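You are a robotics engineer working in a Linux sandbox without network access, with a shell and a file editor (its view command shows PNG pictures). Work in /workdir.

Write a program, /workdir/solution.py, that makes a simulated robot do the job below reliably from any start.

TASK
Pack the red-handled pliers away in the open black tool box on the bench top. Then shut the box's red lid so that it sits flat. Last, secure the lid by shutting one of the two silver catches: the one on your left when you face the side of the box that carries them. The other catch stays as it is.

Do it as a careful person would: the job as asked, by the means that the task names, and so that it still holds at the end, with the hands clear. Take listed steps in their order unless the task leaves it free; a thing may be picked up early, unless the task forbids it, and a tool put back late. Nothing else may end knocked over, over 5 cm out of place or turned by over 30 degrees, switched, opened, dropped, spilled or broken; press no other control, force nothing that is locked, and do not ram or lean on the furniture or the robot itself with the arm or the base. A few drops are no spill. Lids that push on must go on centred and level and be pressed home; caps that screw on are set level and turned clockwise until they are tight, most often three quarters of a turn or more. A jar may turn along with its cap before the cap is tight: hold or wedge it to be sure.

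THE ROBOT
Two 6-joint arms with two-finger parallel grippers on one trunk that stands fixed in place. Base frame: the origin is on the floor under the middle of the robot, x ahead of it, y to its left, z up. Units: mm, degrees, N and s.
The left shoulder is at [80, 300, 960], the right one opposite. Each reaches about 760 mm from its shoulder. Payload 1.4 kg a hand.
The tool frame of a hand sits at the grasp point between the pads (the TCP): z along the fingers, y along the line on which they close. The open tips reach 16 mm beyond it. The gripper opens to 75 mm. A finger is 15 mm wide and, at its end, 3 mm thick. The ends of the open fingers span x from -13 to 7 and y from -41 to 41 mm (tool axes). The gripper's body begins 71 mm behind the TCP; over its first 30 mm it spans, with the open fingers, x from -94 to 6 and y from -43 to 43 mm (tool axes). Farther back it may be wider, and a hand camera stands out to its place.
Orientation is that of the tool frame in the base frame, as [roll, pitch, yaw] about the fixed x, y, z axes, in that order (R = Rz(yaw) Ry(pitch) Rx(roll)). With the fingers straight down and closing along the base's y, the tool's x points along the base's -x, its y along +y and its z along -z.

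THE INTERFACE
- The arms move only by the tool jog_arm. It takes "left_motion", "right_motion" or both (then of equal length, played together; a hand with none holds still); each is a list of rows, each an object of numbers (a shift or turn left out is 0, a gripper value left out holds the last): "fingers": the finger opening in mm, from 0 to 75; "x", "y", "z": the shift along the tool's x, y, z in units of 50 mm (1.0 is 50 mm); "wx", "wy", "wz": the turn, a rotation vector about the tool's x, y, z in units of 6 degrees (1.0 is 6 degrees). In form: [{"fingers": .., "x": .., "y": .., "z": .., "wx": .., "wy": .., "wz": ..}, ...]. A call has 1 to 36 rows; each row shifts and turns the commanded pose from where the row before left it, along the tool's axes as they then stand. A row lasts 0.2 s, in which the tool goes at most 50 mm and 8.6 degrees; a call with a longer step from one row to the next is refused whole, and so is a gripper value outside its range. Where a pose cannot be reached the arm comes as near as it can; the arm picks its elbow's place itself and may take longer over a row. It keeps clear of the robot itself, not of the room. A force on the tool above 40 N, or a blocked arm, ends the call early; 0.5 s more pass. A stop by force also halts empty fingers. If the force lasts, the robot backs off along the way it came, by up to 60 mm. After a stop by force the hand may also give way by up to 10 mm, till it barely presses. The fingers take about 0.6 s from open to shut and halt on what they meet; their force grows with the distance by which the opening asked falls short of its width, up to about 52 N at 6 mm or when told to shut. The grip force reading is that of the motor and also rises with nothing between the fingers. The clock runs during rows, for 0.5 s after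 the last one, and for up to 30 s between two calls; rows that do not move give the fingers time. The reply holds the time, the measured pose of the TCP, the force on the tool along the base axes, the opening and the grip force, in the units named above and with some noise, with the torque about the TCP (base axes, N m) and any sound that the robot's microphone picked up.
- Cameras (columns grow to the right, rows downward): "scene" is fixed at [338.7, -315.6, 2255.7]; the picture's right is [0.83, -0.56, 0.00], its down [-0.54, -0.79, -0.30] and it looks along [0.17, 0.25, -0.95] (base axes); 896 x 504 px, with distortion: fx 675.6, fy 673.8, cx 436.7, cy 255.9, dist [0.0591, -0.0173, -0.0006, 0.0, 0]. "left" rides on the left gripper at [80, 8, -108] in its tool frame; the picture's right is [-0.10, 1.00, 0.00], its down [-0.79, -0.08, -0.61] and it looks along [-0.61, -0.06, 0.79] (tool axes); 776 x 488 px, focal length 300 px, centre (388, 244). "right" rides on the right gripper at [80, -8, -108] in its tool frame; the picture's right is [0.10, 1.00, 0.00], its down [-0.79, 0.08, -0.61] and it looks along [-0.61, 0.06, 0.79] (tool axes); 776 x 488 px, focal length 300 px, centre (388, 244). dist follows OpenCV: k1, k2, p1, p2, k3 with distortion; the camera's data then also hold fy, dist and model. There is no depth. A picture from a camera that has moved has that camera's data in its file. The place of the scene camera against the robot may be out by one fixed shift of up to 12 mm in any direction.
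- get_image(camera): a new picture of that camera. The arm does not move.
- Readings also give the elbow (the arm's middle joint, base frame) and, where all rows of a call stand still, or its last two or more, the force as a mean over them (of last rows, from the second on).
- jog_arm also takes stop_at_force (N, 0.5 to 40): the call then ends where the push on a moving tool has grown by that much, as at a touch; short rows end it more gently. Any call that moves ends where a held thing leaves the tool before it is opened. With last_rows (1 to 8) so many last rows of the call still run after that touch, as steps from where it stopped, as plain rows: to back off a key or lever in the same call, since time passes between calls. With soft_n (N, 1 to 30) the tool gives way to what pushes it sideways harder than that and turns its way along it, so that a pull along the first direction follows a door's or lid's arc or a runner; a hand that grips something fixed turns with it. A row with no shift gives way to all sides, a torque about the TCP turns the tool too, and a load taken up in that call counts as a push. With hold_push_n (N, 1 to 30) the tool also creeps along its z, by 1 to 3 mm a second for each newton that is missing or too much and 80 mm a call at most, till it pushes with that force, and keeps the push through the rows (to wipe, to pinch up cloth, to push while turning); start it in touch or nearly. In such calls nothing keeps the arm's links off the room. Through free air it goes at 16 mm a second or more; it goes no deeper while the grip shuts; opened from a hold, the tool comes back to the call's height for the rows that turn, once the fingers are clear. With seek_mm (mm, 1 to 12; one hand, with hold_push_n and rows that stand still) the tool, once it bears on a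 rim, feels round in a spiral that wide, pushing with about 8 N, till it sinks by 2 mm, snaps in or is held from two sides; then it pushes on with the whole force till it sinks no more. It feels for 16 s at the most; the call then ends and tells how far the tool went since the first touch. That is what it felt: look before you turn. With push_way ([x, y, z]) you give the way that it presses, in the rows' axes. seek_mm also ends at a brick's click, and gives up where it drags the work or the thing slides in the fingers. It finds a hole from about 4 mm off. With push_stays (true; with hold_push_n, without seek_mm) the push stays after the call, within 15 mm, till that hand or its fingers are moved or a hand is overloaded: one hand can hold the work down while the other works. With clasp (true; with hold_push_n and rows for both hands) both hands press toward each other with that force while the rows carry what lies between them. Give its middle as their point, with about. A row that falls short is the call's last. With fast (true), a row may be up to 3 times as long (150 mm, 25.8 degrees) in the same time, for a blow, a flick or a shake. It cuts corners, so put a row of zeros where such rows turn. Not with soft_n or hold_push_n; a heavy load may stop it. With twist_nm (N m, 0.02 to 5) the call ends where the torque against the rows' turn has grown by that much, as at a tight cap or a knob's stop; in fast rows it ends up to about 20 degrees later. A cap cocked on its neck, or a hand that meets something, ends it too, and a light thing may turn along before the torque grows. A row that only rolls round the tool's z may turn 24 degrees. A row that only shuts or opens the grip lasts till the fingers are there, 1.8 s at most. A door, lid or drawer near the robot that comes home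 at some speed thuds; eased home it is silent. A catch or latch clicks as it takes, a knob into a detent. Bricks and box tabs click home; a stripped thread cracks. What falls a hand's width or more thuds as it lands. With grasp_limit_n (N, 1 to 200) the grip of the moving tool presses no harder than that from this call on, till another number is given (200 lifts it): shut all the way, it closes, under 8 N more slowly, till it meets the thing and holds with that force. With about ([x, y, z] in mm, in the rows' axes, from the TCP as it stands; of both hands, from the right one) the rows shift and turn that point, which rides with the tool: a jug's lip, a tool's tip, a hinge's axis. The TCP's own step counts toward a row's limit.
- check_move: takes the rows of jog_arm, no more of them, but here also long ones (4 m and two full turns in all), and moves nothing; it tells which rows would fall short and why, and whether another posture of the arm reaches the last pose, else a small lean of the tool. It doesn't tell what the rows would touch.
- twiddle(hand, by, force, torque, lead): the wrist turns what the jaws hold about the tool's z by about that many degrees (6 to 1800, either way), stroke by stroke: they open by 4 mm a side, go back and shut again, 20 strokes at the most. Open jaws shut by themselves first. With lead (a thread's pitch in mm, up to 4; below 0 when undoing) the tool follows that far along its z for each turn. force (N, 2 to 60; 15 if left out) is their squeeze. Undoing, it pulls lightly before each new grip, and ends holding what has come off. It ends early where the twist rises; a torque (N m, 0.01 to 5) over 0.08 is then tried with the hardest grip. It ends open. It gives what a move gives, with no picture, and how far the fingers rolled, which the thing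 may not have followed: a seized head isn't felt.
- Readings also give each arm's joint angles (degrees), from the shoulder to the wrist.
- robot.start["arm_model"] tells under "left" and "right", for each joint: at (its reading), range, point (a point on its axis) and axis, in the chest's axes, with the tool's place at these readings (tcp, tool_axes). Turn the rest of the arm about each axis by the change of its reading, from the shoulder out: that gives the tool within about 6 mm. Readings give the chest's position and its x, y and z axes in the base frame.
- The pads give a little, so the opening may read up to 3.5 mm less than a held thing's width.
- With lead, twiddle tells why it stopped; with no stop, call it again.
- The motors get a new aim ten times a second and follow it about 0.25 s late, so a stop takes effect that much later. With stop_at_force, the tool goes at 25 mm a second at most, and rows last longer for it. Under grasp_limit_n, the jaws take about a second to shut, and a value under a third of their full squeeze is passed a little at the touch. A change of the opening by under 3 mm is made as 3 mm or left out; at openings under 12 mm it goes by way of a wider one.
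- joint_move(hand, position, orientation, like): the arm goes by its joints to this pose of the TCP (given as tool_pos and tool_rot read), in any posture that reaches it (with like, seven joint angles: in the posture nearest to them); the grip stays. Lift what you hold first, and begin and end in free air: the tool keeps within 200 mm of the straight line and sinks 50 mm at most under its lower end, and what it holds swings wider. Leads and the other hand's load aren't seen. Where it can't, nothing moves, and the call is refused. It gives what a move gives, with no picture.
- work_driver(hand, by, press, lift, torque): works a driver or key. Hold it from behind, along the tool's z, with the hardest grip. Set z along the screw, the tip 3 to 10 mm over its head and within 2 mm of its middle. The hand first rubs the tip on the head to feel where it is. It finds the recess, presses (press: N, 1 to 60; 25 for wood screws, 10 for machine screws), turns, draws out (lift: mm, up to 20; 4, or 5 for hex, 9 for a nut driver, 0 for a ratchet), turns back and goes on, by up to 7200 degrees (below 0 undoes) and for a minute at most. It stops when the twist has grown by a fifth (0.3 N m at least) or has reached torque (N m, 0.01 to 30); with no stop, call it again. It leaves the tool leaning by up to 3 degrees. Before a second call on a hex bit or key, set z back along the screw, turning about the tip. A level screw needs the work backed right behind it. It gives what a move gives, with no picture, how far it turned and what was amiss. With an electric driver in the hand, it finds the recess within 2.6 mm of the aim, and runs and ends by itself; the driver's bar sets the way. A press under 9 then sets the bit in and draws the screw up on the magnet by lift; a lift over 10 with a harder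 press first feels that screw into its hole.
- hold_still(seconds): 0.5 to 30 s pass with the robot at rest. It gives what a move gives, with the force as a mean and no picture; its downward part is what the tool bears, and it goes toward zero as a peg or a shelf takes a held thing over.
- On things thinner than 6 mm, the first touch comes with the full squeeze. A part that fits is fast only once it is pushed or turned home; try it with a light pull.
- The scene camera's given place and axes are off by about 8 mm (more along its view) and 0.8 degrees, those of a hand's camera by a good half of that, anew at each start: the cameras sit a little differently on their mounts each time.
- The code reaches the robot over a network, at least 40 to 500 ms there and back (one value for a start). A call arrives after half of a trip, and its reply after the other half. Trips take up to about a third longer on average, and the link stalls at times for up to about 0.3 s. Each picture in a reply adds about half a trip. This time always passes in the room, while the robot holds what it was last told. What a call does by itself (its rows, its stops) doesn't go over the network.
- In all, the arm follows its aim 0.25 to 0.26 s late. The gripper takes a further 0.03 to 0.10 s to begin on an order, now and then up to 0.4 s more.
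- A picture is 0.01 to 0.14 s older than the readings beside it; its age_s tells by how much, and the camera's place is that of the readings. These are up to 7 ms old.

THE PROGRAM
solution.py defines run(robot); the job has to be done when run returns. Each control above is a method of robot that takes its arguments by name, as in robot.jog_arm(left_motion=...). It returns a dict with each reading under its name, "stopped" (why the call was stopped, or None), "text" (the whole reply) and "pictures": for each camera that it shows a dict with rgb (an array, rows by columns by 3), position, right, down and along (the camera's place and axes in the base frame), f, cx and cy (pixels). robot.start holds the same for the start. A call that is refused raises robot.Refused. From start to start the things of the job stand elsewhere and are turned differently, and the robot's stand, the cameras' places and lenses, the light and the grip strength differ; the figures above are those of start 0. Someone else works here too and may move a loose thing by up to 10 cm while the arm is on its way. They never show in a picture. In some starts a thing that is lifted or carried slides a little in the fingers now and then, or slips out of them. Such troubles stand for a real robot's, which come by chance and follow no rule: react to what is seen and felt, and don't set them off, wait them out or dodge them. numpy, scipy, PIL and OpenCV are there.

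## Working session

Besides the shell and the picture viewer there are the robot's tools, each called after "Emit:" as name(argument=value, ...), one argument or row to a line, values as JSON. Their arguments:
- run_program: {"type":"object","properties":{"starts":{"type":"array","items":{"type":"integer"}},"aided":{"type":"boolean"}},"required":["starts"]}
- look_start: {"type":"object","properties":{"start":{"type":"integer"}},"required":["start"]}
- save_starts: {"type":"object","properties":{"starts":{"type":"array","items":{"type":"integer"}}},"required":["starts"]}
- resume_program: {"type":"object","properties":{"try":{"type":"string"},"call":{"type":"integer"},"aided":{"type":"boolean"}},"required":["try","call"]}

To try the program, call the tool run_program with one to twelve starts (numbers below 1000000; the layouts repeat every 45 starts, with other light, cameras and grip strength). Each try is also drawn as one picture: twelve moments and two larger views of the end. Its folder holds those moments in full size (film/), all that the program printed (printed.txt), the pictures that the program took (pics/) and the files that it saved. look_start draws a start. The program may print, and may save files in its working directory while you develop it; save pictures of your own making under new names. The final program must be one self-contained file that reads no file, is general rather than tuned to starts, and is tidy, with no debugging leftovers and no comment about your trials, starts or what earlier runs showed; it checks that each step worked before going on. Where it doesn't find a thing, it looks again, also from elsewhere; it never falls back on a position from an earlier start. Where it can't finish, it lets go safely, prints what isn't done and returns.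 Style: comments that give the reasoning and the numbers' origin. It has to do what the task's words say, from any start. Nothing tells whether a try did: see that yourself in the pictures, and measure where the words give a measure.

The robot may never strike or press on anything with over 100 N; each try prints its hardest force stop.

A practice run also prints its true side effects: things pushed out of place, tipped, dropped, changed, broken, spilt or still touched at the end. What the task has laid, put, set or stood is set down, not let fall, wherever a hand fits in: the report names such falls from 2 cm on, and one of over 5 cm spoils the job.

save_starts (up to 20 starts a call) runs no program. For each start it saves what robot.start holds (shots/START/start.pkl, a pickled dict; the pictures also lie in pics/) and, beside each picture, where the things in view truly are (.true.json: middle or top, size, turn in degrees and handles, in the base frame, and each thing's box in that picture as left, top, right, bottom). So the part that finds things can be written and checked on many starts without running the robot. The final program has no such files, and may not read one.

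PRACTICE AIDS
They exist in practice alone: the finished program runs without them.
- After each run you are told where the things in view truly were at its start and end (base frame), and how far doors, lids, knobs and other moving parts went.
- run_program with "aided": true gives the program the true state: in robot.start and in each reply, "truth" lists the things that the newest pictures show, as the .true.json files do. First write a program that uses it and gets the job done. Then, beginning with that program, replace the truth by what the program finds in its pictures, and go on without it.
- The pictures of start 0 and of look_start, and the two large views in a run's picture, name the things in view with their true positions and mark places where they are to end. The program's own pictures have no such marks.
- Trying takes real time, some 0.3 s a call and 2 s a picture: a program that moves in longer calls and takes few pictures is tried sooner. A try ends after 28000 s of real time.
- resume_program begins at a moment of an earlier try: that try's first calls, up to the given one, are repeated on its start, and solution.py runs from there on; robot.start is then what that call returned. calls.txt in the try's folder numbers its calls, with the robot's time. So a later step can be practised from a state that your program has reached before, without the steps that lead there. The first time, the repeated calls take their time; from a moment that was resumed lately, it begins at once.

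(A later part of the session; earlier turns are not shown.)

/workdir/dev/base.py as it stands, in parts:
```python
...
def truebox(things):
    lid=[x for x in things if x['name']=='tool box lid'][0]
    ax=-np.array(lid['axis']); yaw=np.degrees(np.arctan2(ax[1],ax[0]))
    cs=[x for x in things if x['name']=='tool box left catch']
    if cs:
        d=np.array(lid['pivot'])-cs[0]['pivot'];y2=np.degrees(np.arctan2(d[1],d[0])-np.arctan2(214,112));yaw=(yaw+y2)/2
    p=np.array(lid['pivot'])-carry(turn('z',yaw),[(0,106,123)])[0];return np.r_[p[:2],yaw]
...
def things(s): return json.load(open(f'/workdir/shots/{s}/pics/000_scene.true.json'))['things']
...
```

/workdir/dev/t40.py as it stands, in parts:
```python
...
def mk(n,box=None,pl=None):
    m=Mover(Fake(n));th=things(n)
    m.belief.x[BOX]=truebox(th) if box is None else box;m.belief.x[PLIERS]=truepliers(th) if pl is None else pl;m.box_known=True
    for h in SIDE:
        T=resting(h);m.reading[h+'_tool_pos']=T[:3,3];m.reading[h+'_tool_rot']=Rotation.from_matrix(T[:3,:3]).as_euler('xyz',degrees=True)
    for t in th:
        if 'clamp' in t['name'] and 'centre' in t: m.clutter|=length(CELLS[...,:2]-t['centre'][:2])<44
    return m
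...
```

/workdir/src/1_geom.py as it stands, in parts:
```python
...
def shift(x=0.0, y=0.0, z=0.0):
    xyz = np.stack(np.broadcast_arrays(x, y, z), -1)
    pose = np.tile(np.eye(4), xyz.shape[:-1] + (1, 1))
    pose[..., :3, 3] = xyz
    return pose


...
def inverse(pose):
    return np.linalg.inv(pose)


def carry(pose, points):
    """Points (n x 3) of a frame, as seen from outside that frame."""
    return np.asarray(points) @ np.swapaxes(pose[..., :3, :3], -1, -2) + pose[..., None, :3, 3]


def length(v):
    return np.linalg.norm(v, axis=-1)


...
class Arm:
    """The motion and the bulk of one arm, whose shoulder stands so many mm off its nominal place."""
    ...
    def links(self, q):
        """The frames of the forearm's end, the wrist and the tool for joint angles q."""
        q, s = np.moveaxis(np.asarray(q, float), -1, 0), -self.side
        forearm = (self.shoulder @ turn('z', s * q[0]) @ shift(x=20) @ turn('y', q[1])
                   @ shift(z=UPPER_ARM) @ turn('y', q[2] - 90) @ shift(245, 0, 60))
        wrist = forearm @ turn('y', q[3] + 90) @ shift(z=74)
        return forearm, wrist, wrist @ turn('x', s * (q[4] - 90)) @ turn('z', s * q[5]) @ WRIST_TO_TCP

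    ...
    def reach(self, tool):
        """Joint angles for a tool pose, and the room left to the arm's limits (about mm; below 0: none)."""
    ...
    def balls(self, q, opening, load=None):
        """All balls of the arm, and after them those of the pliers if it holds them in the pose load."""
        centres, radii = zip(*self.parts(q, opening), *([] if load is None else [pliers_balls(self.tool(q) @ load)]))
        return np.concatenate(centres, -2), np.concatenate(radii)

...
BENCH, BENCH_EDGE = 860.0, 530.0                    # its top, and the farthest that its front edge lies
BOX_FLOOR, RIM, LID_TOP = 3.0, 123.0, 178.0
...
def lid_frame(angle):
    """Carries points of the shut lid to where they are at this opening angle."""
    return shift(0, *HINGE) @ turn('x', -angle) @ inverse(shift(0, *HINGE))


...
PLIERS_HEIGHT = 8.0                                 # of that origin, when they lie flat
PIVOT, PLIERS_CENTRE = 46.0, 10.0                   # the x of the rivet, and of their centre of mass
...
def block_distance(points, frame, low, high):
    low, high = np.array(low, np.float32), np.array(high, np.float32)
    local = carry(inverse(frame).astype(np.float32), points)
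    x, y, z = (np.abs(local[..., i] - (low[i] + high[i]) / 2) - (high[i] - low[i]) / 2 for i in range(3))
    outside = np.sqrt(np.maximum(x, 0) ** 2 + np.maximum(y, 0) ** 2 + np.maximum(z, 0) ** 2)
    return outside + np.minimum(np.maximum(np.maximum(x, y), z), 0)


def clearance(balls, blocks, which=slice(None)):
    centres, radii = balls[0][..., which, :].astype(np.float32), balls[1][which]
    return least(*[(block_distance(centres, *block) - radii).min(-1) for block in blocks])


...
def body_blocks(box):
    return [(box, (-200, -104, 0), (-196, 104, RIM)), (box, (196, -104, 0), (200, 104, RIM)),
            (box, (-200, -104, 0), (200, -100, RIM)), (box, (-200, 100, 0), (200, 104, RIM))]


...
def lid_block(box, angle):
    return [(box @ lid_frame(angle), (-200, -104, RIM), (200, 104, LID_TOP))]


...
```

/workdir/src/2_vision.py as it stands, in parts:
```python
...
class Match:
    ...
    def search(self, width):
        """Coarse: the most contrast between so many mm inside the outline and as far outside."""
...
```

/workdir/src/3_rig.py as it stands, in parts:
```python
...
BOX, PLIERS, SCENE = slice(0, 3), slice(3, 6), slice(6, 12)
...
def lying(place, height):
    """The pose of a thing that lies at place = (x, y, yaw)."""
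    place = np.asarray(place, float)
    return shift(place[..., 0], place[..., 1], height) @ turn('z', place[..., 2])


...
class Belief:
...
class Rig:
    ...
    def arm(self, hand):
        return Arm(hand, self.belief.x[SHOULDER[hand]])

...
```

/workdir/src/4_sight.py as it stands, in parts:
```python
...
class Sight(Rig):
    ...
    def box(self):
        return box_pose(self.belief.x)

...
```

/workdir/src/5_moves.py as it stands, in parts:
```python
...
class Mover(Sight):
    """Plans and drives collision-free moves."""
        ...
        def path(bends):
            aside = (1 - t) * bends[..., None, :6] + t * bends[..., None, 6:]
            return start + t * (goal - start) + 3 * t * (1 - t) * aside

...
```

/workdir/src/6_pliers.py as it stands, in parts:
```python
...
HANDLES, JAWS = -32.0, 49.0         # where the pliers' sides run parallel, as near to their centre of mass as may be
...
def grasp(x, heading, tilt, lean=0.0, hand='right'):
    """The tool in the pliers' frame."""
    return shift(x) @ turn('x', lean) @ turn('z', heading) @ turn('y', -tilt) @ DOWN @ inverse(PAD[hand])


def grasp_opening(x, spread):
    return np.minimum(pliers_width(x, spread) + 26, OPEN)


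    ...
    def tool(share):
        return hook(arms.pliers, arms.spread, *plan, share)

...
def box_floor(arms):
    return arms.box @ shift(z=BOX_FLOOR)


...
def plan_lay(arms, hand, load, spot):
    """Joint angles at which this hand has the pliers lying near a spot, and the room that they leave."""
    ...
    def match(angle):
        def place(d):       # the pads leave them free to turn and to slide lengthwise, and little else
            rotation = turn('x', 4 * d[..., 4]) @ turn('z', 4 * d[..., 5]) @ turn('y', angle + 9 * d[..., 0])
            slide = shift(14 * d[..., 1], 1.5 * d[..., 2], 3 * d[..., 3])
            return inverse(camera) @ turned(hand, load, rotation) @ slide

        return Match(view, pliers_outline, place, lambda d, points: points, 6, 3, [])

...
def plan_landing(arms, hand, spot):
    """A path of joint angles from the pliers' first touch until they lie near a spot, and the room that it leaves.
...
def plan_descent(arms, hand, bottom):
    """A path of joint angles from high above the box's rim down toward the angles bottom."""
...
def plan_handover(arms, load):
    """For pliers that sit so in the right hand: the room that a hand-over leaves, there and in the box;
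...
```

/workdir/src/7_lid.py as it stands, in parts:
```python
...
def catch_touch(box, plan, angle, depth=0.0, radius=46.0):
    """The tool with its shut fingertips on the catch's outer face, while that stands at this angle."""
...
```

View /workdir/pics/m.png

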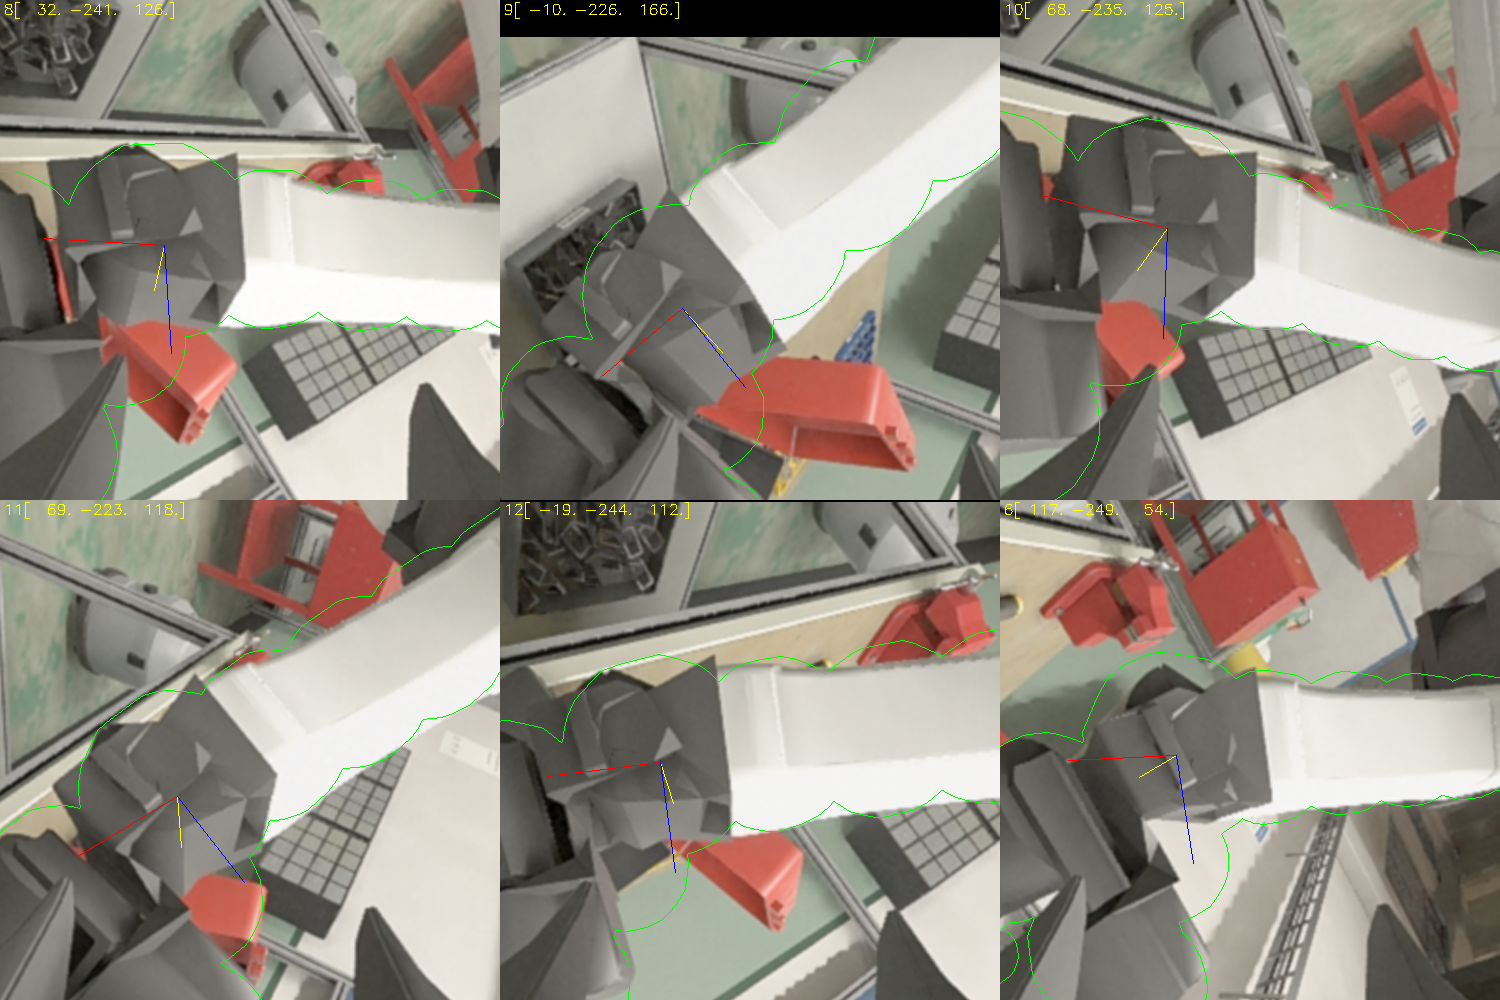

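Emit:
save_starts(
  starts=[30,31,32,33,34,35,36,37,38,39],
)

```text
shots/30: start.pkl, pics/000_scene.true.json, pics/000_right.true.json, pics/000_left.true.json
shots/31: start.pkl, pics/000_scene.true.json, pics/000_right.true.json, pics/000_left.true.json
shots/32: start.pkl, pics/000_scene.true.json, pics/000_right.true.json, pics/000_left.true.json
shots/33: start.pkl, pics/000_scene.true.json, pics/000_right.true.json, pics/000_left.true.json
shots/34: start.pkl, pics/000_scene.true.json, pics/000_right.true.json, pics/000_left.true.json
shots/35: start.pkl, pics/000_scene.true.json, pics/000_right.true.json, pics/000_left.true.json
shots/36: start.pkl, pics/000_scene.true.json, pics/000_right.true.json, pics/000_left.true.json
shots/37: start.pkl, pics/000_scene.true.json, pics/000_right.true.json, pics/000_left.true.json
shots/38: start.pkl, pics/000_scene.true.json, pics/000_right.true.json, pics/000_left.true.json
shots/39: start.pkl, pics/000_scene.true.json, pics/000_right.true.json, pics/000_left.true.json
```

```bash
cd /workdir && cat dev/base.py; cat > dev/t91.py <<'E'
exec(open('/workdir/dev/base.py').read())
import re,pickle
for run,st,calls in (('063_start76',66,range(78,86)),):
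    d,x,c,_=pickle.load(open(f'/workdir/runs/{run}/state_{st}.pkl','rb'))
    m=Mover.__new__(Mover);m.__dict__.update(d);m.belief=Belief(x,c)
    landing,room=plan_landing(m,'left',box_floor(m));desc=plan_descent(m,'left',landing[0]);path=np.vstack([desc,landing]);L=m.arm('left')
    print('room',room,'box',x[BOX],path[-1].round(1))
    for line in open(f'/workdir/runs/{run}/dbg.txt'):
        g=re.match(r'\s+#(\d+) t=\S+ l to \[(.*?)\] err \[(.*?)\] dq \[(.*?)\]',line)
        if not g or int(g[1]) not in calls: continue
        p,dq=np.array(g[2].split(),float),np.array(g[4].split(),float);k=length(L.tool(path)[:,:3,3]-p).argmin()
        if length(L.tool(path[k])[:3,3]-p)>3: continue
        q=path[k]+dq;F,W,T=L.links(q);b=m.balls('left',q)
        print(g[1],'clear lid %.1f body %.1f'%(clearance(b,lid_block(m.box,105)),clearance(b,body_blocks(m.box))),'forearm in box',(inverse(m.box)@F)[:3,3].round())
        t=np.linspace(0,1,60)[:,None]
        for name,fr,a,e in (('lid rim end',m.box@lid_frame(105),(-200,-104,RIM),(-200,104,RIM)),('lid top end',m.box@lid_frame(105),(-200,-104,LID_TOP),(-200,104,LID_TOP)),('body end',m.box,(-200,-104,RIM),(-200,104,RIM)),('body back',m.box,(-200,104,RIM),(0,104,RIM))):
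            P=carry(inverse(F)@fr,np.array(a)+t*(np.array(e)-a));ax=np.c_[np.clip(P[:,0],-250,40),0*P[:,1:]];i=length(P-ax).argmin();print('    ',name,P[i].round(),round(length(P-ax)[i]))
E
python3 dev/t91.py
```

```text
import glob,os,pickle,json,time,sys
for _f in sorted(glob.glob('/workdir/src/*.py')): exec(compile(open(_f).read(),_f,'exec'))
np.set_printoptions(precision=1,suppress=True,linewidth=200)
def truebox(things):
    lid=[x for x in things if x['name']=='tool box lid'][0]
    ax=-np.array(lid['axis']); yaw=np.degrees(np.arctan2(ax[1],ax[0]))
    cs=[x for x in things if x['name']=='tool box left catch']
    if cs:
        d=np.array(lid['pivot'])-cs[0]['pivot'];y2=np.degrees(np.arctan2(d[1],d[0])-np.arctan2(214,112));yaw=(yaw+y2)/2
    p=np.array(lid['pivot'])-carry(turn('z',yaw),[(0,106,123)])[0];return np.r_[p[:2],yaw]
def truepliers(things):
    T=[x for x in things if x['name']=='pliers']
    return np.r_[T[0]['centre'][:2],T[0]['yaw']] if T else None
def things(s): return json.load(open(f'/workdir/shots/{s}/pics/000_scene.true.json'))['things']
def wrap(d): d=np.array(d,float);d[2]=(d[2]+180)%360-180;return d
class Fake:
    def __init__(s,n):
        s.start=pickle.load(open(f'/workdir/shots/{n}/start.pkl','rb'));s.start['truth']=things(n);s.start.setdefault('stopped',None);s.start.setdefault('text','');s.n=0
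    def __getattr__(s,k):
        def f(**kw):
            s.n+=1;return s.start
        return f
def overlay(view,match,sc=1):
    im=cv2.resize((255*(view.rgb[...,::-1]/255.)**.75).astype(np.uint8),None,fx=sc,fy=sc,interpolation=cv2.INTER_CUBIC)
    hid=cv2.resize(view.hidden,None,fx=sc,fy=sc,interpolation=cv2.INTER_NEAREST)>0;im[hid]=im[hid]*.7+(60,0,0)
    P,o,k=match.visible()
    if len(P):
        P=match.bend(match.d,P);u=view.pixels(carry(match.place(match.d),P));n=unit(view.pixels(carry(match.place(match.d),P+o))-u);off,st=match.edges(u,n,k,2)
        for a,b,c in zip(u,off,st): cv2.circle(im,tuple((((a+.5)*sc-.5)*16).astype(int).tolist()),20,(0,255,0) if abs(b)<1.6 and c>.15 else (255,0,255) if c>.15 else (0,255,255),-1,cv2.LINE_AA,4)
    return im
def load_pic(path):
    p=json.load(open(path[:-4]+'.json'));p['rgb']=cv2.imread(path)[...,::-1].copy();return p
class Replay:
    def __init__(s): s.pic=None
    def get_image(s,camera): return dict(pictures={camera:s.pic})
def load_state(run):
    f=sorted(glob.glob(f'/workdir/runs/{run}/state_*.pkl'))[0];d,x,c,extra=pickle.load(open(f,'rb'))
    m=Mover.__new__(Mover);m.spread=0.;m.pliers_known=False;m.clutter=np.zeros(CELLS.shape[:2],bool);m.__dict__.update(d);m.belief=Belief(x,c);m.robot=Replay();return m
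def load_view(m,path,opening=None):
    cam=path[:-4].split('_')[-1];m.robot.pic=p=load_pic(path)
    if cam in SIDE:
        T=given_pose(p)@inverse(m.mount[cam]);m.reading[cam+'_tool_pos']=T[:3,3];m.reading[cam+'_tool_rot']=Rotation.from_matrix(T[:3,:3]).as_euler('xyz',degrees=True)
        if opening is not None: m.reading[cam+'_width']=opening
    return m.picture(cam)
room 5.330361848707707 box [706.  120.8  33.1] [ 28.1  70.8  28.5  33.1 125.   -1.8]
78 clear lid 21.4 body 20.8 forearm in box [-217.   57.  263.]
     lid rim end [-68.  54.  -7.] 55
     lid top end [-118.   80.   -9.] 81
     body end [  42.   -1. -139.] 139
     body back [ -30.   37. -141.] 146
79 clear lid 18.8 body 13.7 forearm in box [-212.   50.  239.]
     lid rim end [-70.  51.  -7.] 51
     lid top end [-120.   77.  -11.] 78
     body end [  45.   -5. -113.] 113
     body back [ -33.   36. -119.] 124
80 clear lid 16.9 body 6.3 forearm in box [-209.   48.  225.]
     lid rim end [-72.  49.  -5.] 49
     lid top end [-122.   75.  -11.] 76
     body end [ 46.  -8. -98.] 98
     body back [ -35.   35. -106.] 112
81 clear lid 16.5 body 3.7 forearm in box [-209.   47.  224.]
     lid rim end [-71.  48.  -7.] 48
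     lid top end [-122.   75.  -10.] 75
     body end [ 46.  -8. -96.] 97
     body back [ -35.   34. -105.] 110
84 clear lid 17.1 body 0.1 forearm in box [-210.   47.  222.]
     lid rim end [-72.  49.  -6.] 49
     lid top end [-123.   75.   -8.] 76
     body end [ 45.  -7. -95.] 95
     body back [ -36.   35. -103.] 109
```

```bash
cd /workdir && cat > dev/t92.py <<'E'
import sys;args=sys.argv[1:];sys.argv=sys.argv[:1]
__name__='x';exec(open('/workdir/dev/t40.py').read())
old=FOREARM_BALLS.copy()
new=np.array([(-x,0,0,r) for x,r in ((25,48),(70,46),(125,38),(185,38),(245,38))],float)
for n in args:
    m=mk(int(n)) if ',' not in n else mk(0,box=eval(n));out=[]
    for FOREARM_BALLS in (old,new):
        o=[]
        for x,h in ((HANDLES+6,0),(HANDLES+6,180),(JAWS,0),(JAWS,180)):
            load=inverse(grasp(x,h,38));l,giver,face,taking=plan_handover(m,load)
            o.append('R%3.0f L%3.0f'%(plan_lay(m,'right',load,box_floor(m))[1],l))
        out.append(', '.join(o))
    print(n,m.belief.x[BOX].astype(int),' | '.join(out),flush=True)
E
(OMP_NUM_THREADS=1 timeout 560 python3 dev/t92.py 31 19 21 25 22 20 28 2 37 > /tmp/a.txt &) ; OMP_NUM_THREADS=1 timeout 560 python3 dev/t92.py 30 32 33 34 35 36 38 39 "(740,150,33)" > /tmp/b.txt; sleep 5; cat /tmp/a.txt /tmp/b.txt; python3 - <<'E'
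exec(open('/workdir/dev/base.py').read())
print([(n,truebox(things(n)).round().astype(int).tolist()) for n in range(40)])
E
```

```text
31 [702 120  32] R -2 L  4, R  3 L -3, R -1 L -1, R -3 L  6 | R -2 L  1, R  3 L -3, R -1 L -4, R -3 L  0
19 [682 130  21] R -0 L 16, R  5 L 16, R -2 L 12, R -0 L 18 | R -0 L 15, R  5 L 15, R -2 L 12, R -0 L 15
21 [680  99  21] R  7 L 11, R 14 L 11, R  3 L  9, R 10 L 16 | R  7 L 12, R 14 L 10, R  3 L  8, R 10 L 11
25 [701  95  20] R -0 L 14, R  5 L 10, R  1 L  9, R -0 L 16 | R -0 L  8, R  5 L  8, R  1 L  2, R -0 L 12
22 [707 193  17] R-31 L 23, R-19 L 22, R-23 L 22, R-20 L 21 | R-31 L 21, R-19 L 22, R-23 L 22, R-20 L 21
20 [690 -35  18] R 21 L -8, R 23 L -8, R 21 L -2, R 23 L -2 | R 21 L-10, R 23 L-10, R 21 L-10, R 23 L-10
28 [713  10  13] R 11 L  2, R 21 L  2, R  7 L -0, R 17 L  9 | R 11 L -4, R 21 L -4, R  7 L -1, R 17 L  7
2 [691 -43   9] R 21 L -2, R 23 L -7, R 21 L -0, R 23 L -0 | R 21 L -4, R 23 L -8, R 21 L -1, R 23 L -1
37 [755  45   9] R -3 L  1, R -2 L  1, R -5 L -0, R -2 L  5 | R -3 L -0, R -2 L -0, R -5 L -0, R -2 L  4
30 [713 134  -8] R-12 L 21, R -7 L 22, R-10 L 22, R-12 L 23 | R-12 L 21, R -7 L 22, R-10 L 22, R-12 L 23
32 [688  40 -22] R  2 L 21, R  8 L 21, R -1 L 21, R  5 L 19 | R  2 L 21, R  8 L 21, R -1 L 21, R  5 L 19
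33 [704  49 -18] R  0 L 21, R -2 L 21, R -1 L 20, R -0 L 19 | R  0 L 21, R -2 L 21, R -1 L 20, R -0 L 19
34 [667 191  -5] R-12 L 23, R -8 L 23, R-12 L 23, R-11 L 23 | R-12 L 23, R -8 L 23, R-12 L 23, R-11 L 23
35 [683 -27   4] R 21 L 12, R 23 L 13, R 21 L  9, R 22 L 12 | R 21 L  9, R 23 L  9, R 21 L  6, R 22 L 15
36 [672 -63  -4] R 23 L 11, R 23 L 15, R 23 L -0, R 24 L 12 | R 23 L 11, R 23 L 13, R 23 L  8, R 24 L 10
38 [707  71  -4] R -1 L 21, R -2 L 22, R -1 L 21, R -0 L 22 | R -1 L 21, R -2 L 22, R -1 L 21, R -0 L 22
39 [727 116 -24] R-12 L 21, R -8 L 21, R-12 L 18, R-10 L 22 | R-12 L 21, R -8 L 21, R-12 L 18, R-10 L 22
(740,150,33) [740 150  33] R-50 L -4, R-41 L -6, R-48 L -1, R-35 L  6 | R-50 L -4, R-41 L -6, R-48 L -2, R-35 L  3
[(0, [677, -31, 4]), (1, [708, 163, 2]), (2, [692, -43, 10]), (3, [669, 122, -12]), (4, [660, -19, 0]), (5, [676, 58, -18]), (6, [720, 82, -6]), (7, [717, 65, -9]), (8, [697, 152, 1]), (9, [668, 71, 7]), (10, [710, 127, 0]), (11, [685, 46, 0]), (12, [684, 144, 1]), (13, [652, 187, -2]), (14, [723, 64, 2]), (15, [710, -2, 0]), (16, [675, -14, -26]), (17, [694, 160, -17]), (18, [681, 66, -31]), (19, [682, 131, 22]), (20, [691, -36, 18]), (21, [680, 99, 21]), (22, [707, 194, 18]), (23, [679, -35, -4]), (24, [684, -38, 5]), (25, [701, 96, 20]), (26, [682, 5, -17]), (27, [685, 169, -8]), (28, [714, 10, 14]), (29, [706, 47, -31]), (30, [714, 134, -9]), (31, [702, 121, 33]), (32, [689, 40, -23]), (33, [705, 50, -19]), (34, [667, 192, -6]), (35, [684, -28, 4]), (36, [672, -64, -4]), (37, [756, 46, 10]), (38, [707, 71, -4]), (39, [728, 117, -25])]
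```

```bash
cd /workdir && cat > dev/t93.py <<'E'
import sys;args=sys.argv[1:];sys.argv=sys.argv[:1]
__name__='x';exec(open('/workdir/dev/t40.py').read())
FOREARM_BALLS=np.array([(-x,0,0,r) for x,r in ((25,48),(70,46),(125,38),(185,38),(245,38))],float)
NAMES=['finger']*30+['rail']*9+['motor']*4+['camera']*4+['wrist']*4+['forearm']*5+['pliers']*16
_mx=maximise;WIDE=False;last=None
def maximise(score,low,high,*a):
    global last
    if len(low)==5 and WIDE: low,high,a=(-140,-70,-70,15,-100),(60,70,70,75,100),(600,14)
    last=_mx(score,low,high,*a);return last
def show(m,hand,load):
    q,room=plan_lay(m,hand,load,box_floor(m));arm=m.arm(hand);T=arm.tool(q);c,r=arm.balls(q,grasp_opening(inverse(load)[0,3],0)-8,load)
    out=['room %.0f'%room,str(last[0].round().astype(int)),'reach %.0f'%arm.reach(T)[1],'sink %.0f'%((T@load@shift(PLIERS_CENTRE))[2,3]-BENCH-BOX_FLOOR-PLIERS_HEIGHT)]
    for name,b in list(zip(('near','far','front','back'),body_blocks(m.box)))+[('lid',lid_block(m.box,105)[0])]:
        d=block_distance(c.astype(np.float32),*b)-r
        if d.min()<room+8: out.append('%s-%s %.0f'%(NAMES[d.argmin()],name,d.min()))
    return ' '.join(out)
for n in args:
    m=mk(int(n)) if ',' not in n else mk(0,box=eval(n));print(n,m.belief.x[BOX].astype(int))
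    for hand,x,h,t in [('left',JAWS+6,0,40),('left',JAWS+6,180,40),('left',HANDLES,0,40),('left',HANDLES,180,40),('right',HANDLES+6,0,38),('right',HANDLES+6,180,38),('right',JAWS,180,38)]:
        for WIDE in (False,True): print('  ',hand,x,h,t,'W' if WIDE else ' ',show(m,hand,inverse(grasp(x,h,t,hand=hand))),flush=True)
E
(OMP_NUM_THREADS=1 timeout 560 python3 dev/t93.py 31 > /tmp/a.txt &) ; OMP_NUM_THREADS=1 timeout 560 python3 dev/t93.py 37 > /tmp/b.txt; sleep 3; cat /tmp/a.txt /tmp/b.txt
```

```text
31 [702 120  32]
   left 55.0 0 40   room 1 [-70 -22  34  52  37] reach 3 sink 16 camera-near 5 rail-front 4 pliers-back 4 forearm-lid 4
   left 55.0 0 40 W room -2 [-121    6   54   43   -4] reach 17 sink 6 pliers-near -1
   left 55.0 180 40   room -3 [-68 -26  32  51  45] reach -2 sink 14 motor-near 1 pliers-front -1 camera-back -1
   left 55.0 180 40 W room 2 [-140    4   49   34  -12] reach 5 sink 11 rail-near 5 forearm-lid 6
   left -32.0 0 40   room -4 [-70  13  35  47  60] reach 37 sink 16 camera-back -1 forearm-lid -1
   left -32.0 0 40 W room 2 [-139   15   52   34   -6] reach 4 sink 7 motor-near 4 forearm-lid 4
   left -32.0 180 40   room 0 [-67 -19  35  55  34] reach 38 sink 11 motor-near 2 finger-front 2 camera-back 6 forearm-lid 2
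   left -32.0 180 40 W room -1 [-123   39   62   42    0] reach 33 sink 6 camera-near 0 finger-back 2 forearm-lid 5
   right -26.0 0 38   room -2 [-59  -3  -7  54  59] reach -1 sink 16 motor-near 1 finger-front 2 camera-back 2
   right -26.0 0 38 W room -1 [-123  -12   -5   42    0] reach -1 sink 5 motor-near 0
   right -26.0 180 38   room 3 [-55 -15 -18  59  35] reach 4 sink 16 camera-near 6 finger-front 7
   right -26.0 180 38 W room -2 [-116   27  -10   47    2] reach 40 sink 10 pliers-near 0
   right 49.0 180 38   room -3 [-62  -1 -10  53  52] reach -2 sink 11 motor-near -1 pliers-front -1 camera-back -1
   right 49.0 180 38 W room -0 [-123   -1    0   41    5] reach -2 sink 3 motor-near 0
37 [755  45   9]
   left 55.0 0 40   room -0 [-42  -4  29  56 -51] reach 1 sink 16 camera-near 3 pliers-front 3 rail-back 3 forearm-lid 3
   left 55.0 0 40 W room -2 [-121   23   30   43   -5] reach 29 sink 6 motor-near -0
   left 55.0 180 40   room -0 [-46  -7  29  54 -57] reach 2 sink 16 motor-near 3 rail-back 3 forearm-lid 3
   left 55.0 180 40 W room 2 [-140   36   25   34  -10] reach 3 sink 11 camera-near 5 rail-back 5 rail-lid 10
   left -32.0 0 40   room -0 [-70  44   3  44  60] reach 31 sink 14 camera-back 3 camera-lid 3
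   left -32.0 0 40 W room 2 [-139   26   22   34  -15] reach 4 sink 7 camera-near 3 finger-back 3
   left -32.0 180 40   room 4 [-70 -30   4  57  22] reach 7 sink 16 camera-near 8 finger-front 8 camera-back 8
   left -32.0 180 40 W room -1 [-123   28   35   41   -2] reach -1 sink 7 pliers-near 0
   right -26.0 0 38   room -3 [-70 -41  12  52 -48] reach -1 sink 16 motor-near 0 camera-front 1
   right -26.0 0 38 W room -0 [-135    1   15   45   43] reach -0 sink 11 camera-near 2 rail-front 2
   right -26.0 180 38   room -2 [-70 -22  23  57 -39] reach 7 sink 12 motor-near 3 pliers-front 0
   right -26.0 180 38 W room -2 [-116  -37  -20   47    3] reach 5 sink 10 motor-near 0 finger-front 1
   right 49.0 180 38   room -2 [-68 -37  14  54 -38] reach -1 sink 12 motor-near 1 camera-front 1 pliers-back 5
   right 49.0 180 38 W room -0 [-130  -21    7   42   24] reach -1 sink 5 camera-near 1 rail-front 1
```

```bash
cd /workdir && cat > dev/t94.py <<'E'
import sys;A=sys.argv[1:];sys.argv=sys.argv[:1]
exec(open('/workdir/dev/t93.py').read())
def maximise(score,low,high,*a):
    global last
    if len(low)==5: low,high,a=(-90,-60,-45,30,-75),(30,60,55,68,75),(400,13)
    last=_mx(score,low,high,*a);return last
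for n in A:
    m=mk(int(n)) if ',' not in n else mk(0,box=eval(n));print(n,m.belief.x[BOX].astype(int))
    for hand,x,h in [('left',JAWS+6,0),('left',JAWS+6,180),('left',HANDLES,0),('left',HANDLES,180),('left',-55,0),('left',-55,180)]:
        for t in (30,40,50,60): print('  ',hand,x,h,t,show(m,hand,inverse(grasp(x,h,t,hand=hand))),flush=True)
E
(OMP_NUM_THREADS=1 timeout 560 python3 dev/t94.py 31 > /tmp/a.txt &) ; OMP_NUM_THREADS=1 timeout 560 python3 dev/t94.py 37 > /tmp/b.txt; sleep 3; cat /tmp/a.txt /tmp/b.txt
```

```text
31 [702 120  32]
   left 55.0 0 30 room -1 [-89 -54   9  45  52] reach 28 sink 13 motor-near 1 finger-front 1 camera-back 1 forearm-lid 1
   left 55.0 0 40 room 1 [-78 -29  30  51  34] reach 24 sink 15 camera-near 4 rail-front 4 camera-back 4 forearm-lid 4
   left 55.0 0 50 room -0 [-70 -30  33  53  31] reach 20 sink 12 motor-near 2 rail-front 2 forearm-lid 2
   left 55.0 0 60 room -4 [-78  -2  53  54   0] reach 6 sink 11 camera-near -2
   left 55.0 180 30 room -2 [-90  41  41  43  59] reach 69 sink 16 motor-near 1 camera-back 1 forearm-lid 1
   left 55.0 180 40 room -3 [-89 -41  20  48  30] reach 47 sink 15 motor-near 3 pliers-front 0 camera-back 3 forearm-lid 0
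   left 55.0 180 50 room -2 [-90 -27  39  47   1] reach -3 sink 4 camera-near -2 pliers-front 5 forearm-lid -1
   left 55.0 180 60 room -4 [-77   7  54  55   0] reach 24 sink 7 camera-near -2 forearm-lid 3
   left -32.0 0 30 room -4 [-90  -1  20  39  65] reach 58 sink 15 rail-near 2 pliers-front 1 camera-back -1 camera-lid -1
   left -32.0 0 40 room -1 [-90  29  32  43  59] reach 107 sink 14 motor-near 2 camera-back 2 forearm-lid 2
   left -32.0 0 50 room -2 [-90 -30  38  47   0] reach -3 sink 4 camera-near -2 forearm-lid -1
   left -32.0 0 60 room -3 [-81 -36  40  54 -14] reach 67 sink 7 camera-near -2 forearm-lid -1
   left -32.0 180 30 room -2 [-79 -24  29  49  31] reach 23 sink 16 camera-near 2 finger-front 1 camera-back 1 forearm-lid 1
   left -32.0 180 40 room 1 [-62 -11  40  55  39] reach 5 sink 14 camera-near 4 finger-front 4 camera-back 4 forearm-lid 4
   left -32.0 180 50 room -3 [-78   9  51  53   0] reach 49 sink 3 camera-near -2 forearm-lid -2
   left -32.0 180 60 room -4 [-78  16  55  54   0] reach 35 sink 10 camera-near -2 forearm-lid -1
   left -55 0 30 room -1 [-90  35  37  42  62] reach 81 sink 16 motor-near 2 pliers-front 4 camera-back 2 camera-lid 2
   left -55 0 40 room -1 [-90  29  32  44  56] reach 119 sink 11 motor-near 2 pliers-front 4 camera-back 2 forearm-lid 2
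   left -55 0 50 room -2 [-78  33  35  50  55] reach 139 sink 15 motor-near 1 camera-back 1 forearm-lid 2
   left -55 0 60 room -3 [-82 -41  36  56 -15] reach 100 sink 5 camera-near -2 forearm-lid -1
   left -55 180 30 room -2 [-90 -56   8  50  47] reach 78 sink 12 motor-near 1 finger-front 1 camera-back 1 forearm-lid 1
   left -55 180 40 room 1 [-62 -11  39  55  38] reach 8 sink 11 motor-near 4 finger-front 4 camera-back 4 forearm-lid 4
   left -55 180 50 room -3 [-78   9  53  53   0] reach 33 sink 3 camera-near -2 forearm-lid -1
   left -55 180 60 room -5 [-78  12  55  54   0] reach 26 sink 12 camera-near -2 forearm-lid 1
37 [755  45   9]
   left 55.0 0 30 room -5 [-88  -4  24  46 -53] reach 41 sink 13 camera-near -3 pliers-front 2 rail-back -2
   left 55.0 0 40 room -4 [-90  30  16  43   0] reach -4 sink 4 pliers-near -3 forearm-lid 1
   left 55.0 0 50 room 8 [-90 -60 -15  58  12] reach 9 sink 14 motor-near 11 finger-front 11 camera-back 13 forearm-lid 11
   left 55.0 0 60 room 4 [-80 -41  -8  55  12] reach 5 sink 12 motor-near 7 camera-back 7 forearm-lid 9
   left 55.0 180 30 room -0 [-89  52   8  39  51] reach 14 sink 12 camera-back 2
   left 55.0 180 40 room -3 [-90  30  16  43  -4] reach -3 sink 10 camera-near -1 forearm-lid -1
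   left 55.0 180 50 room 2 [-52  -2  10  56  14] reach 3 sink 12 camera-near 5 pliers-front 5 camera-back 5 forearm-lid 6
   left 55.0 180 60 room -4 [-77  10  31  55   0] reach 9 sink 7 camera-near -2
   left -32.0 0 30 room -5 [-76  -3  -1  44  73] reach 5 sink 16 motor-near -1 pliers-front 2 camera-back -2 camera-lid -2
   left -32.0 0 40 room -0 [-88  42   0  41  54] reach 40 sink 13 camera-back 3 camera-lid 3
   left -32.0 0 50 room -2 [-87  32  18  45  -4] reach 15 sink 5 camera-near -1 finger-back 2 forearm-lid 1
   left -32.0 0 60 room 5 [-61 -18   4  56  13] reach 4 sink 7 motor-near 6 pliers-front 8 camera-back 6 forearm-lid 9
   left -32.0 180 30 room 1 [-38  -9  28  59 -48] reach 3 sink 16 camera-near 5 finger-back 7 forearm-lid 5
   left -32.0 180 40 room 5 [-75 -35   0  56  18] reach 6 sink 16 camera-near 8 finger-front 8 camera-back 8
   left -32.0 180 50 room 6 [-74 -35  -4  55  11] reach 6 sink 6 motor-near 7 pliers-front 9 camera-back 7 forearm-lid 9
   left -32.0 180 60 room 5 [-78 -37  -5  55  10] reach 7 sink 13 motor-near 8 pliers-front 8 camera-back 8 forearm-lid 9
   left -55 0 30 room 0 [-58 -14  25  49 -75] reach 8 sink 14 camera-near 3 camera-front 3 pliers-back 3 forearm-lid 3
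   left -55 0 40 room 0 [-82  46   5  44  57] reach 66 sink 11 motor-near 5 camera-back 3 camera-lid 7
   left -55 0 50 room -2 [-89   8  12  46 -16] reach 2 sink 6 camera-near -1 forearm-lid 0
   left -55 0 60 room 4 [-41 -12  29  58 -57] reach 5 sink 16 camera-near 7 camera-front 10 rail-back 7 forearm-lid 7
   left -55 180 30 room 2 [-38  -7  28  59 -49] reach 4 sink 16 camera-near 5 pliers-front 5 finger-back 5 forearm-lid 6
   left -55 180 40 room 5 [-86 -44  -6  55  14] reach 7 sink 16 camera-near 8 finger-front 8 camera-back 8
   left -55 180 50 room 7 [-66 -28   0  56  12] reach 6 sink 6 motor-near 8 camera-back 8 forearm-lid 9
   left -55 180 60 room 5 [-90 -47 -11  54   9] reach 6 sink 16 motor-near 8 finger-front 10 camera-back 8 forearm-lid 10
```

```bash
cd /workdir && cat > dev/t95.py <<'E'
exec(open('/workdir/dev/base.py').read())
import re
for run in sorted(glob.glob('/workdir/runs/0[56][039]_*')):
    if not os.path.exists(run+'/dbg.txt') or run.split('/')[-1]<'059': continue
    txt=open(run+'/dbg.txt').read()
    for part in txt.split('== raise_catch')[1:]:
        plan=np.array(re.search(r'\[(.*?)\]',part)[1].split(),float)
        pre=txt[:txt.index(part)];b=np.array(re.findall(r'look left .*? box \[(.*?)\]',pre)[-1].split(),float);sh=np.array(re.findall(r'look right .*\[(.*?)\]$',pre,re.M)[-1].split(),float)
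        R=Arm('right',sh);box=lying(b,BENCH)
        rooms=[R.reach(catch_touch(box,plan,*k))[0][2] for k in ((90,-20),(30,0),(0,0),(4,-16,63),(4,-3,63))]
        seg=part.split('== press_catch')[1].split('squeeze')[0]
        z=[float(e.split()[2]) for e in re.findall(r' r to \[.*?\] err \[(.*?)\]',seg)]
        print(run.split('/')[-1][:13].ljust(13),b.round().astype(int),plan.round().astype(int),'elbow',np.round(rooms).astype(int),'z',np.round(z[:8]).astype(int).tolist(),'sq',part.split('== shut_catch')[0].count('squeeze'))
E
python3 dev/t95.py
```

```text
059_start140  [666  63 -18] [53 80 59 80 94] elbow [130 121 111 115 113] z [-3, 1, 0] sq 2
059_start147  [689 151   2] [78 73 70 81 90] elbow [61 65 65 66 64] z [-7, -4, -5, -2, 0] sq 2
059_start152  [685 155 -18] [77 81 39 83 95] elbow [110 107 102 106 103] z [-4, 2, 1] sq 2
059_start153  [681  64 -31] [56 83 50 81 95] elbow [135 130 122 127 124] z [-5, 2, 0] sq 3
059_start155  [687 -35  18] [50 74 90 52 74] elbow [54 42 47 28 39] z [2, -4, -3, -6, 0, -6, -1] sq 2
059_start156  [689  89  21] [50 74 70 56 95] elbow [48 54 55 51 54] z [-9, -12, -6, -8, 0] sq 2
059_start157  [714 194  18] [51 74 70 57 94] elbow [38 38 35 32 34] z [-9, -7, -5, -9, -2, -5, 3, -1] sq 2
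059_start158  [670 -39  -4] [79 72 71 71 86] elbow [ 74  91 100  97  97] z [-4, -4, -2, -1, 0] sq 3
059_start159  [678 -46   4] [70 72 83 71 78] elbow [56 50 57 44 51] z [1, -4, 0, -8, 2, -6, 0] sq 2
059_start160  [699  86  20] [50 74 70 58 95] elbow [45 47 45 41 44] z [-1, -9, 4, -3, 4, -5, -1] sq 3
059_start161  [684   8 -17] [74 74 64 80 92] elbow [112 111 108 110 108] z [-3, 2, 0] sq 2
059_start162  [673 166  -9] [71 81 40 84 95] elbow [104  98  91  94  92] z [-7, 0, 0] sq 3
060_start110  [678 -35  17] [ 26  64 102  53  75] elbow [93 66 50 39 47] z [-1, -9, 2, -7, 0] sq 1
060_start111  [692  86  20] [50 74 70 59 95] elbow [53 54 52 48 51] z [-8, -11, -6, -9, 0] sq 3
060_start112  [725 199  18] [37 71 84 56 92] elbow [60 47 33 33 34] z [-7, -9, -6, -9, 0] sq 3
060_start163  [716  10  14] [43 73 74 54 95] elbow [65 63 61 58 60] z [-6, -8, 0, -4, 0] sq 2
060_start182  [687 -34  11] [37 69 94 62 77] elbow [95 68 51 42 49] z [0, -5, 1, -5, 0] sq 3
060_start199  [682 121  22] [45 73 72 60 95] elbow [61 53 45 43 46] z [-4, -5, 4, -3, 0] sq 2
060_start200  [683 -32  18] [ 25  64 101  52  74] elbow [92 65 48 37 45] z [4, -2, 0] sq 3
063_start121  [713 132  33] [15 70 90 32 90] elbow [50 37 32 14 27] z [-10, -6, 2, 10, -6, -2, -20, -15] sq 1
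063_start121  [712 130  31] [19 71 90 36 93] elbow [54 41 35 23 32] z [-18, -3, -19, -10, -7, 2, -8, -13] sq 3
063_start31   [711 127  32] [15 70 90 34 95] elbow [57 45 36 27 35] z [-15, -10, -17, -17, -15, -19, -36, -14] sq 2
063_start76   [711 121  33] [15 70 90 31 92] elbow [49 39 35 20 32] z [-8, -2, -10] sq 2
```

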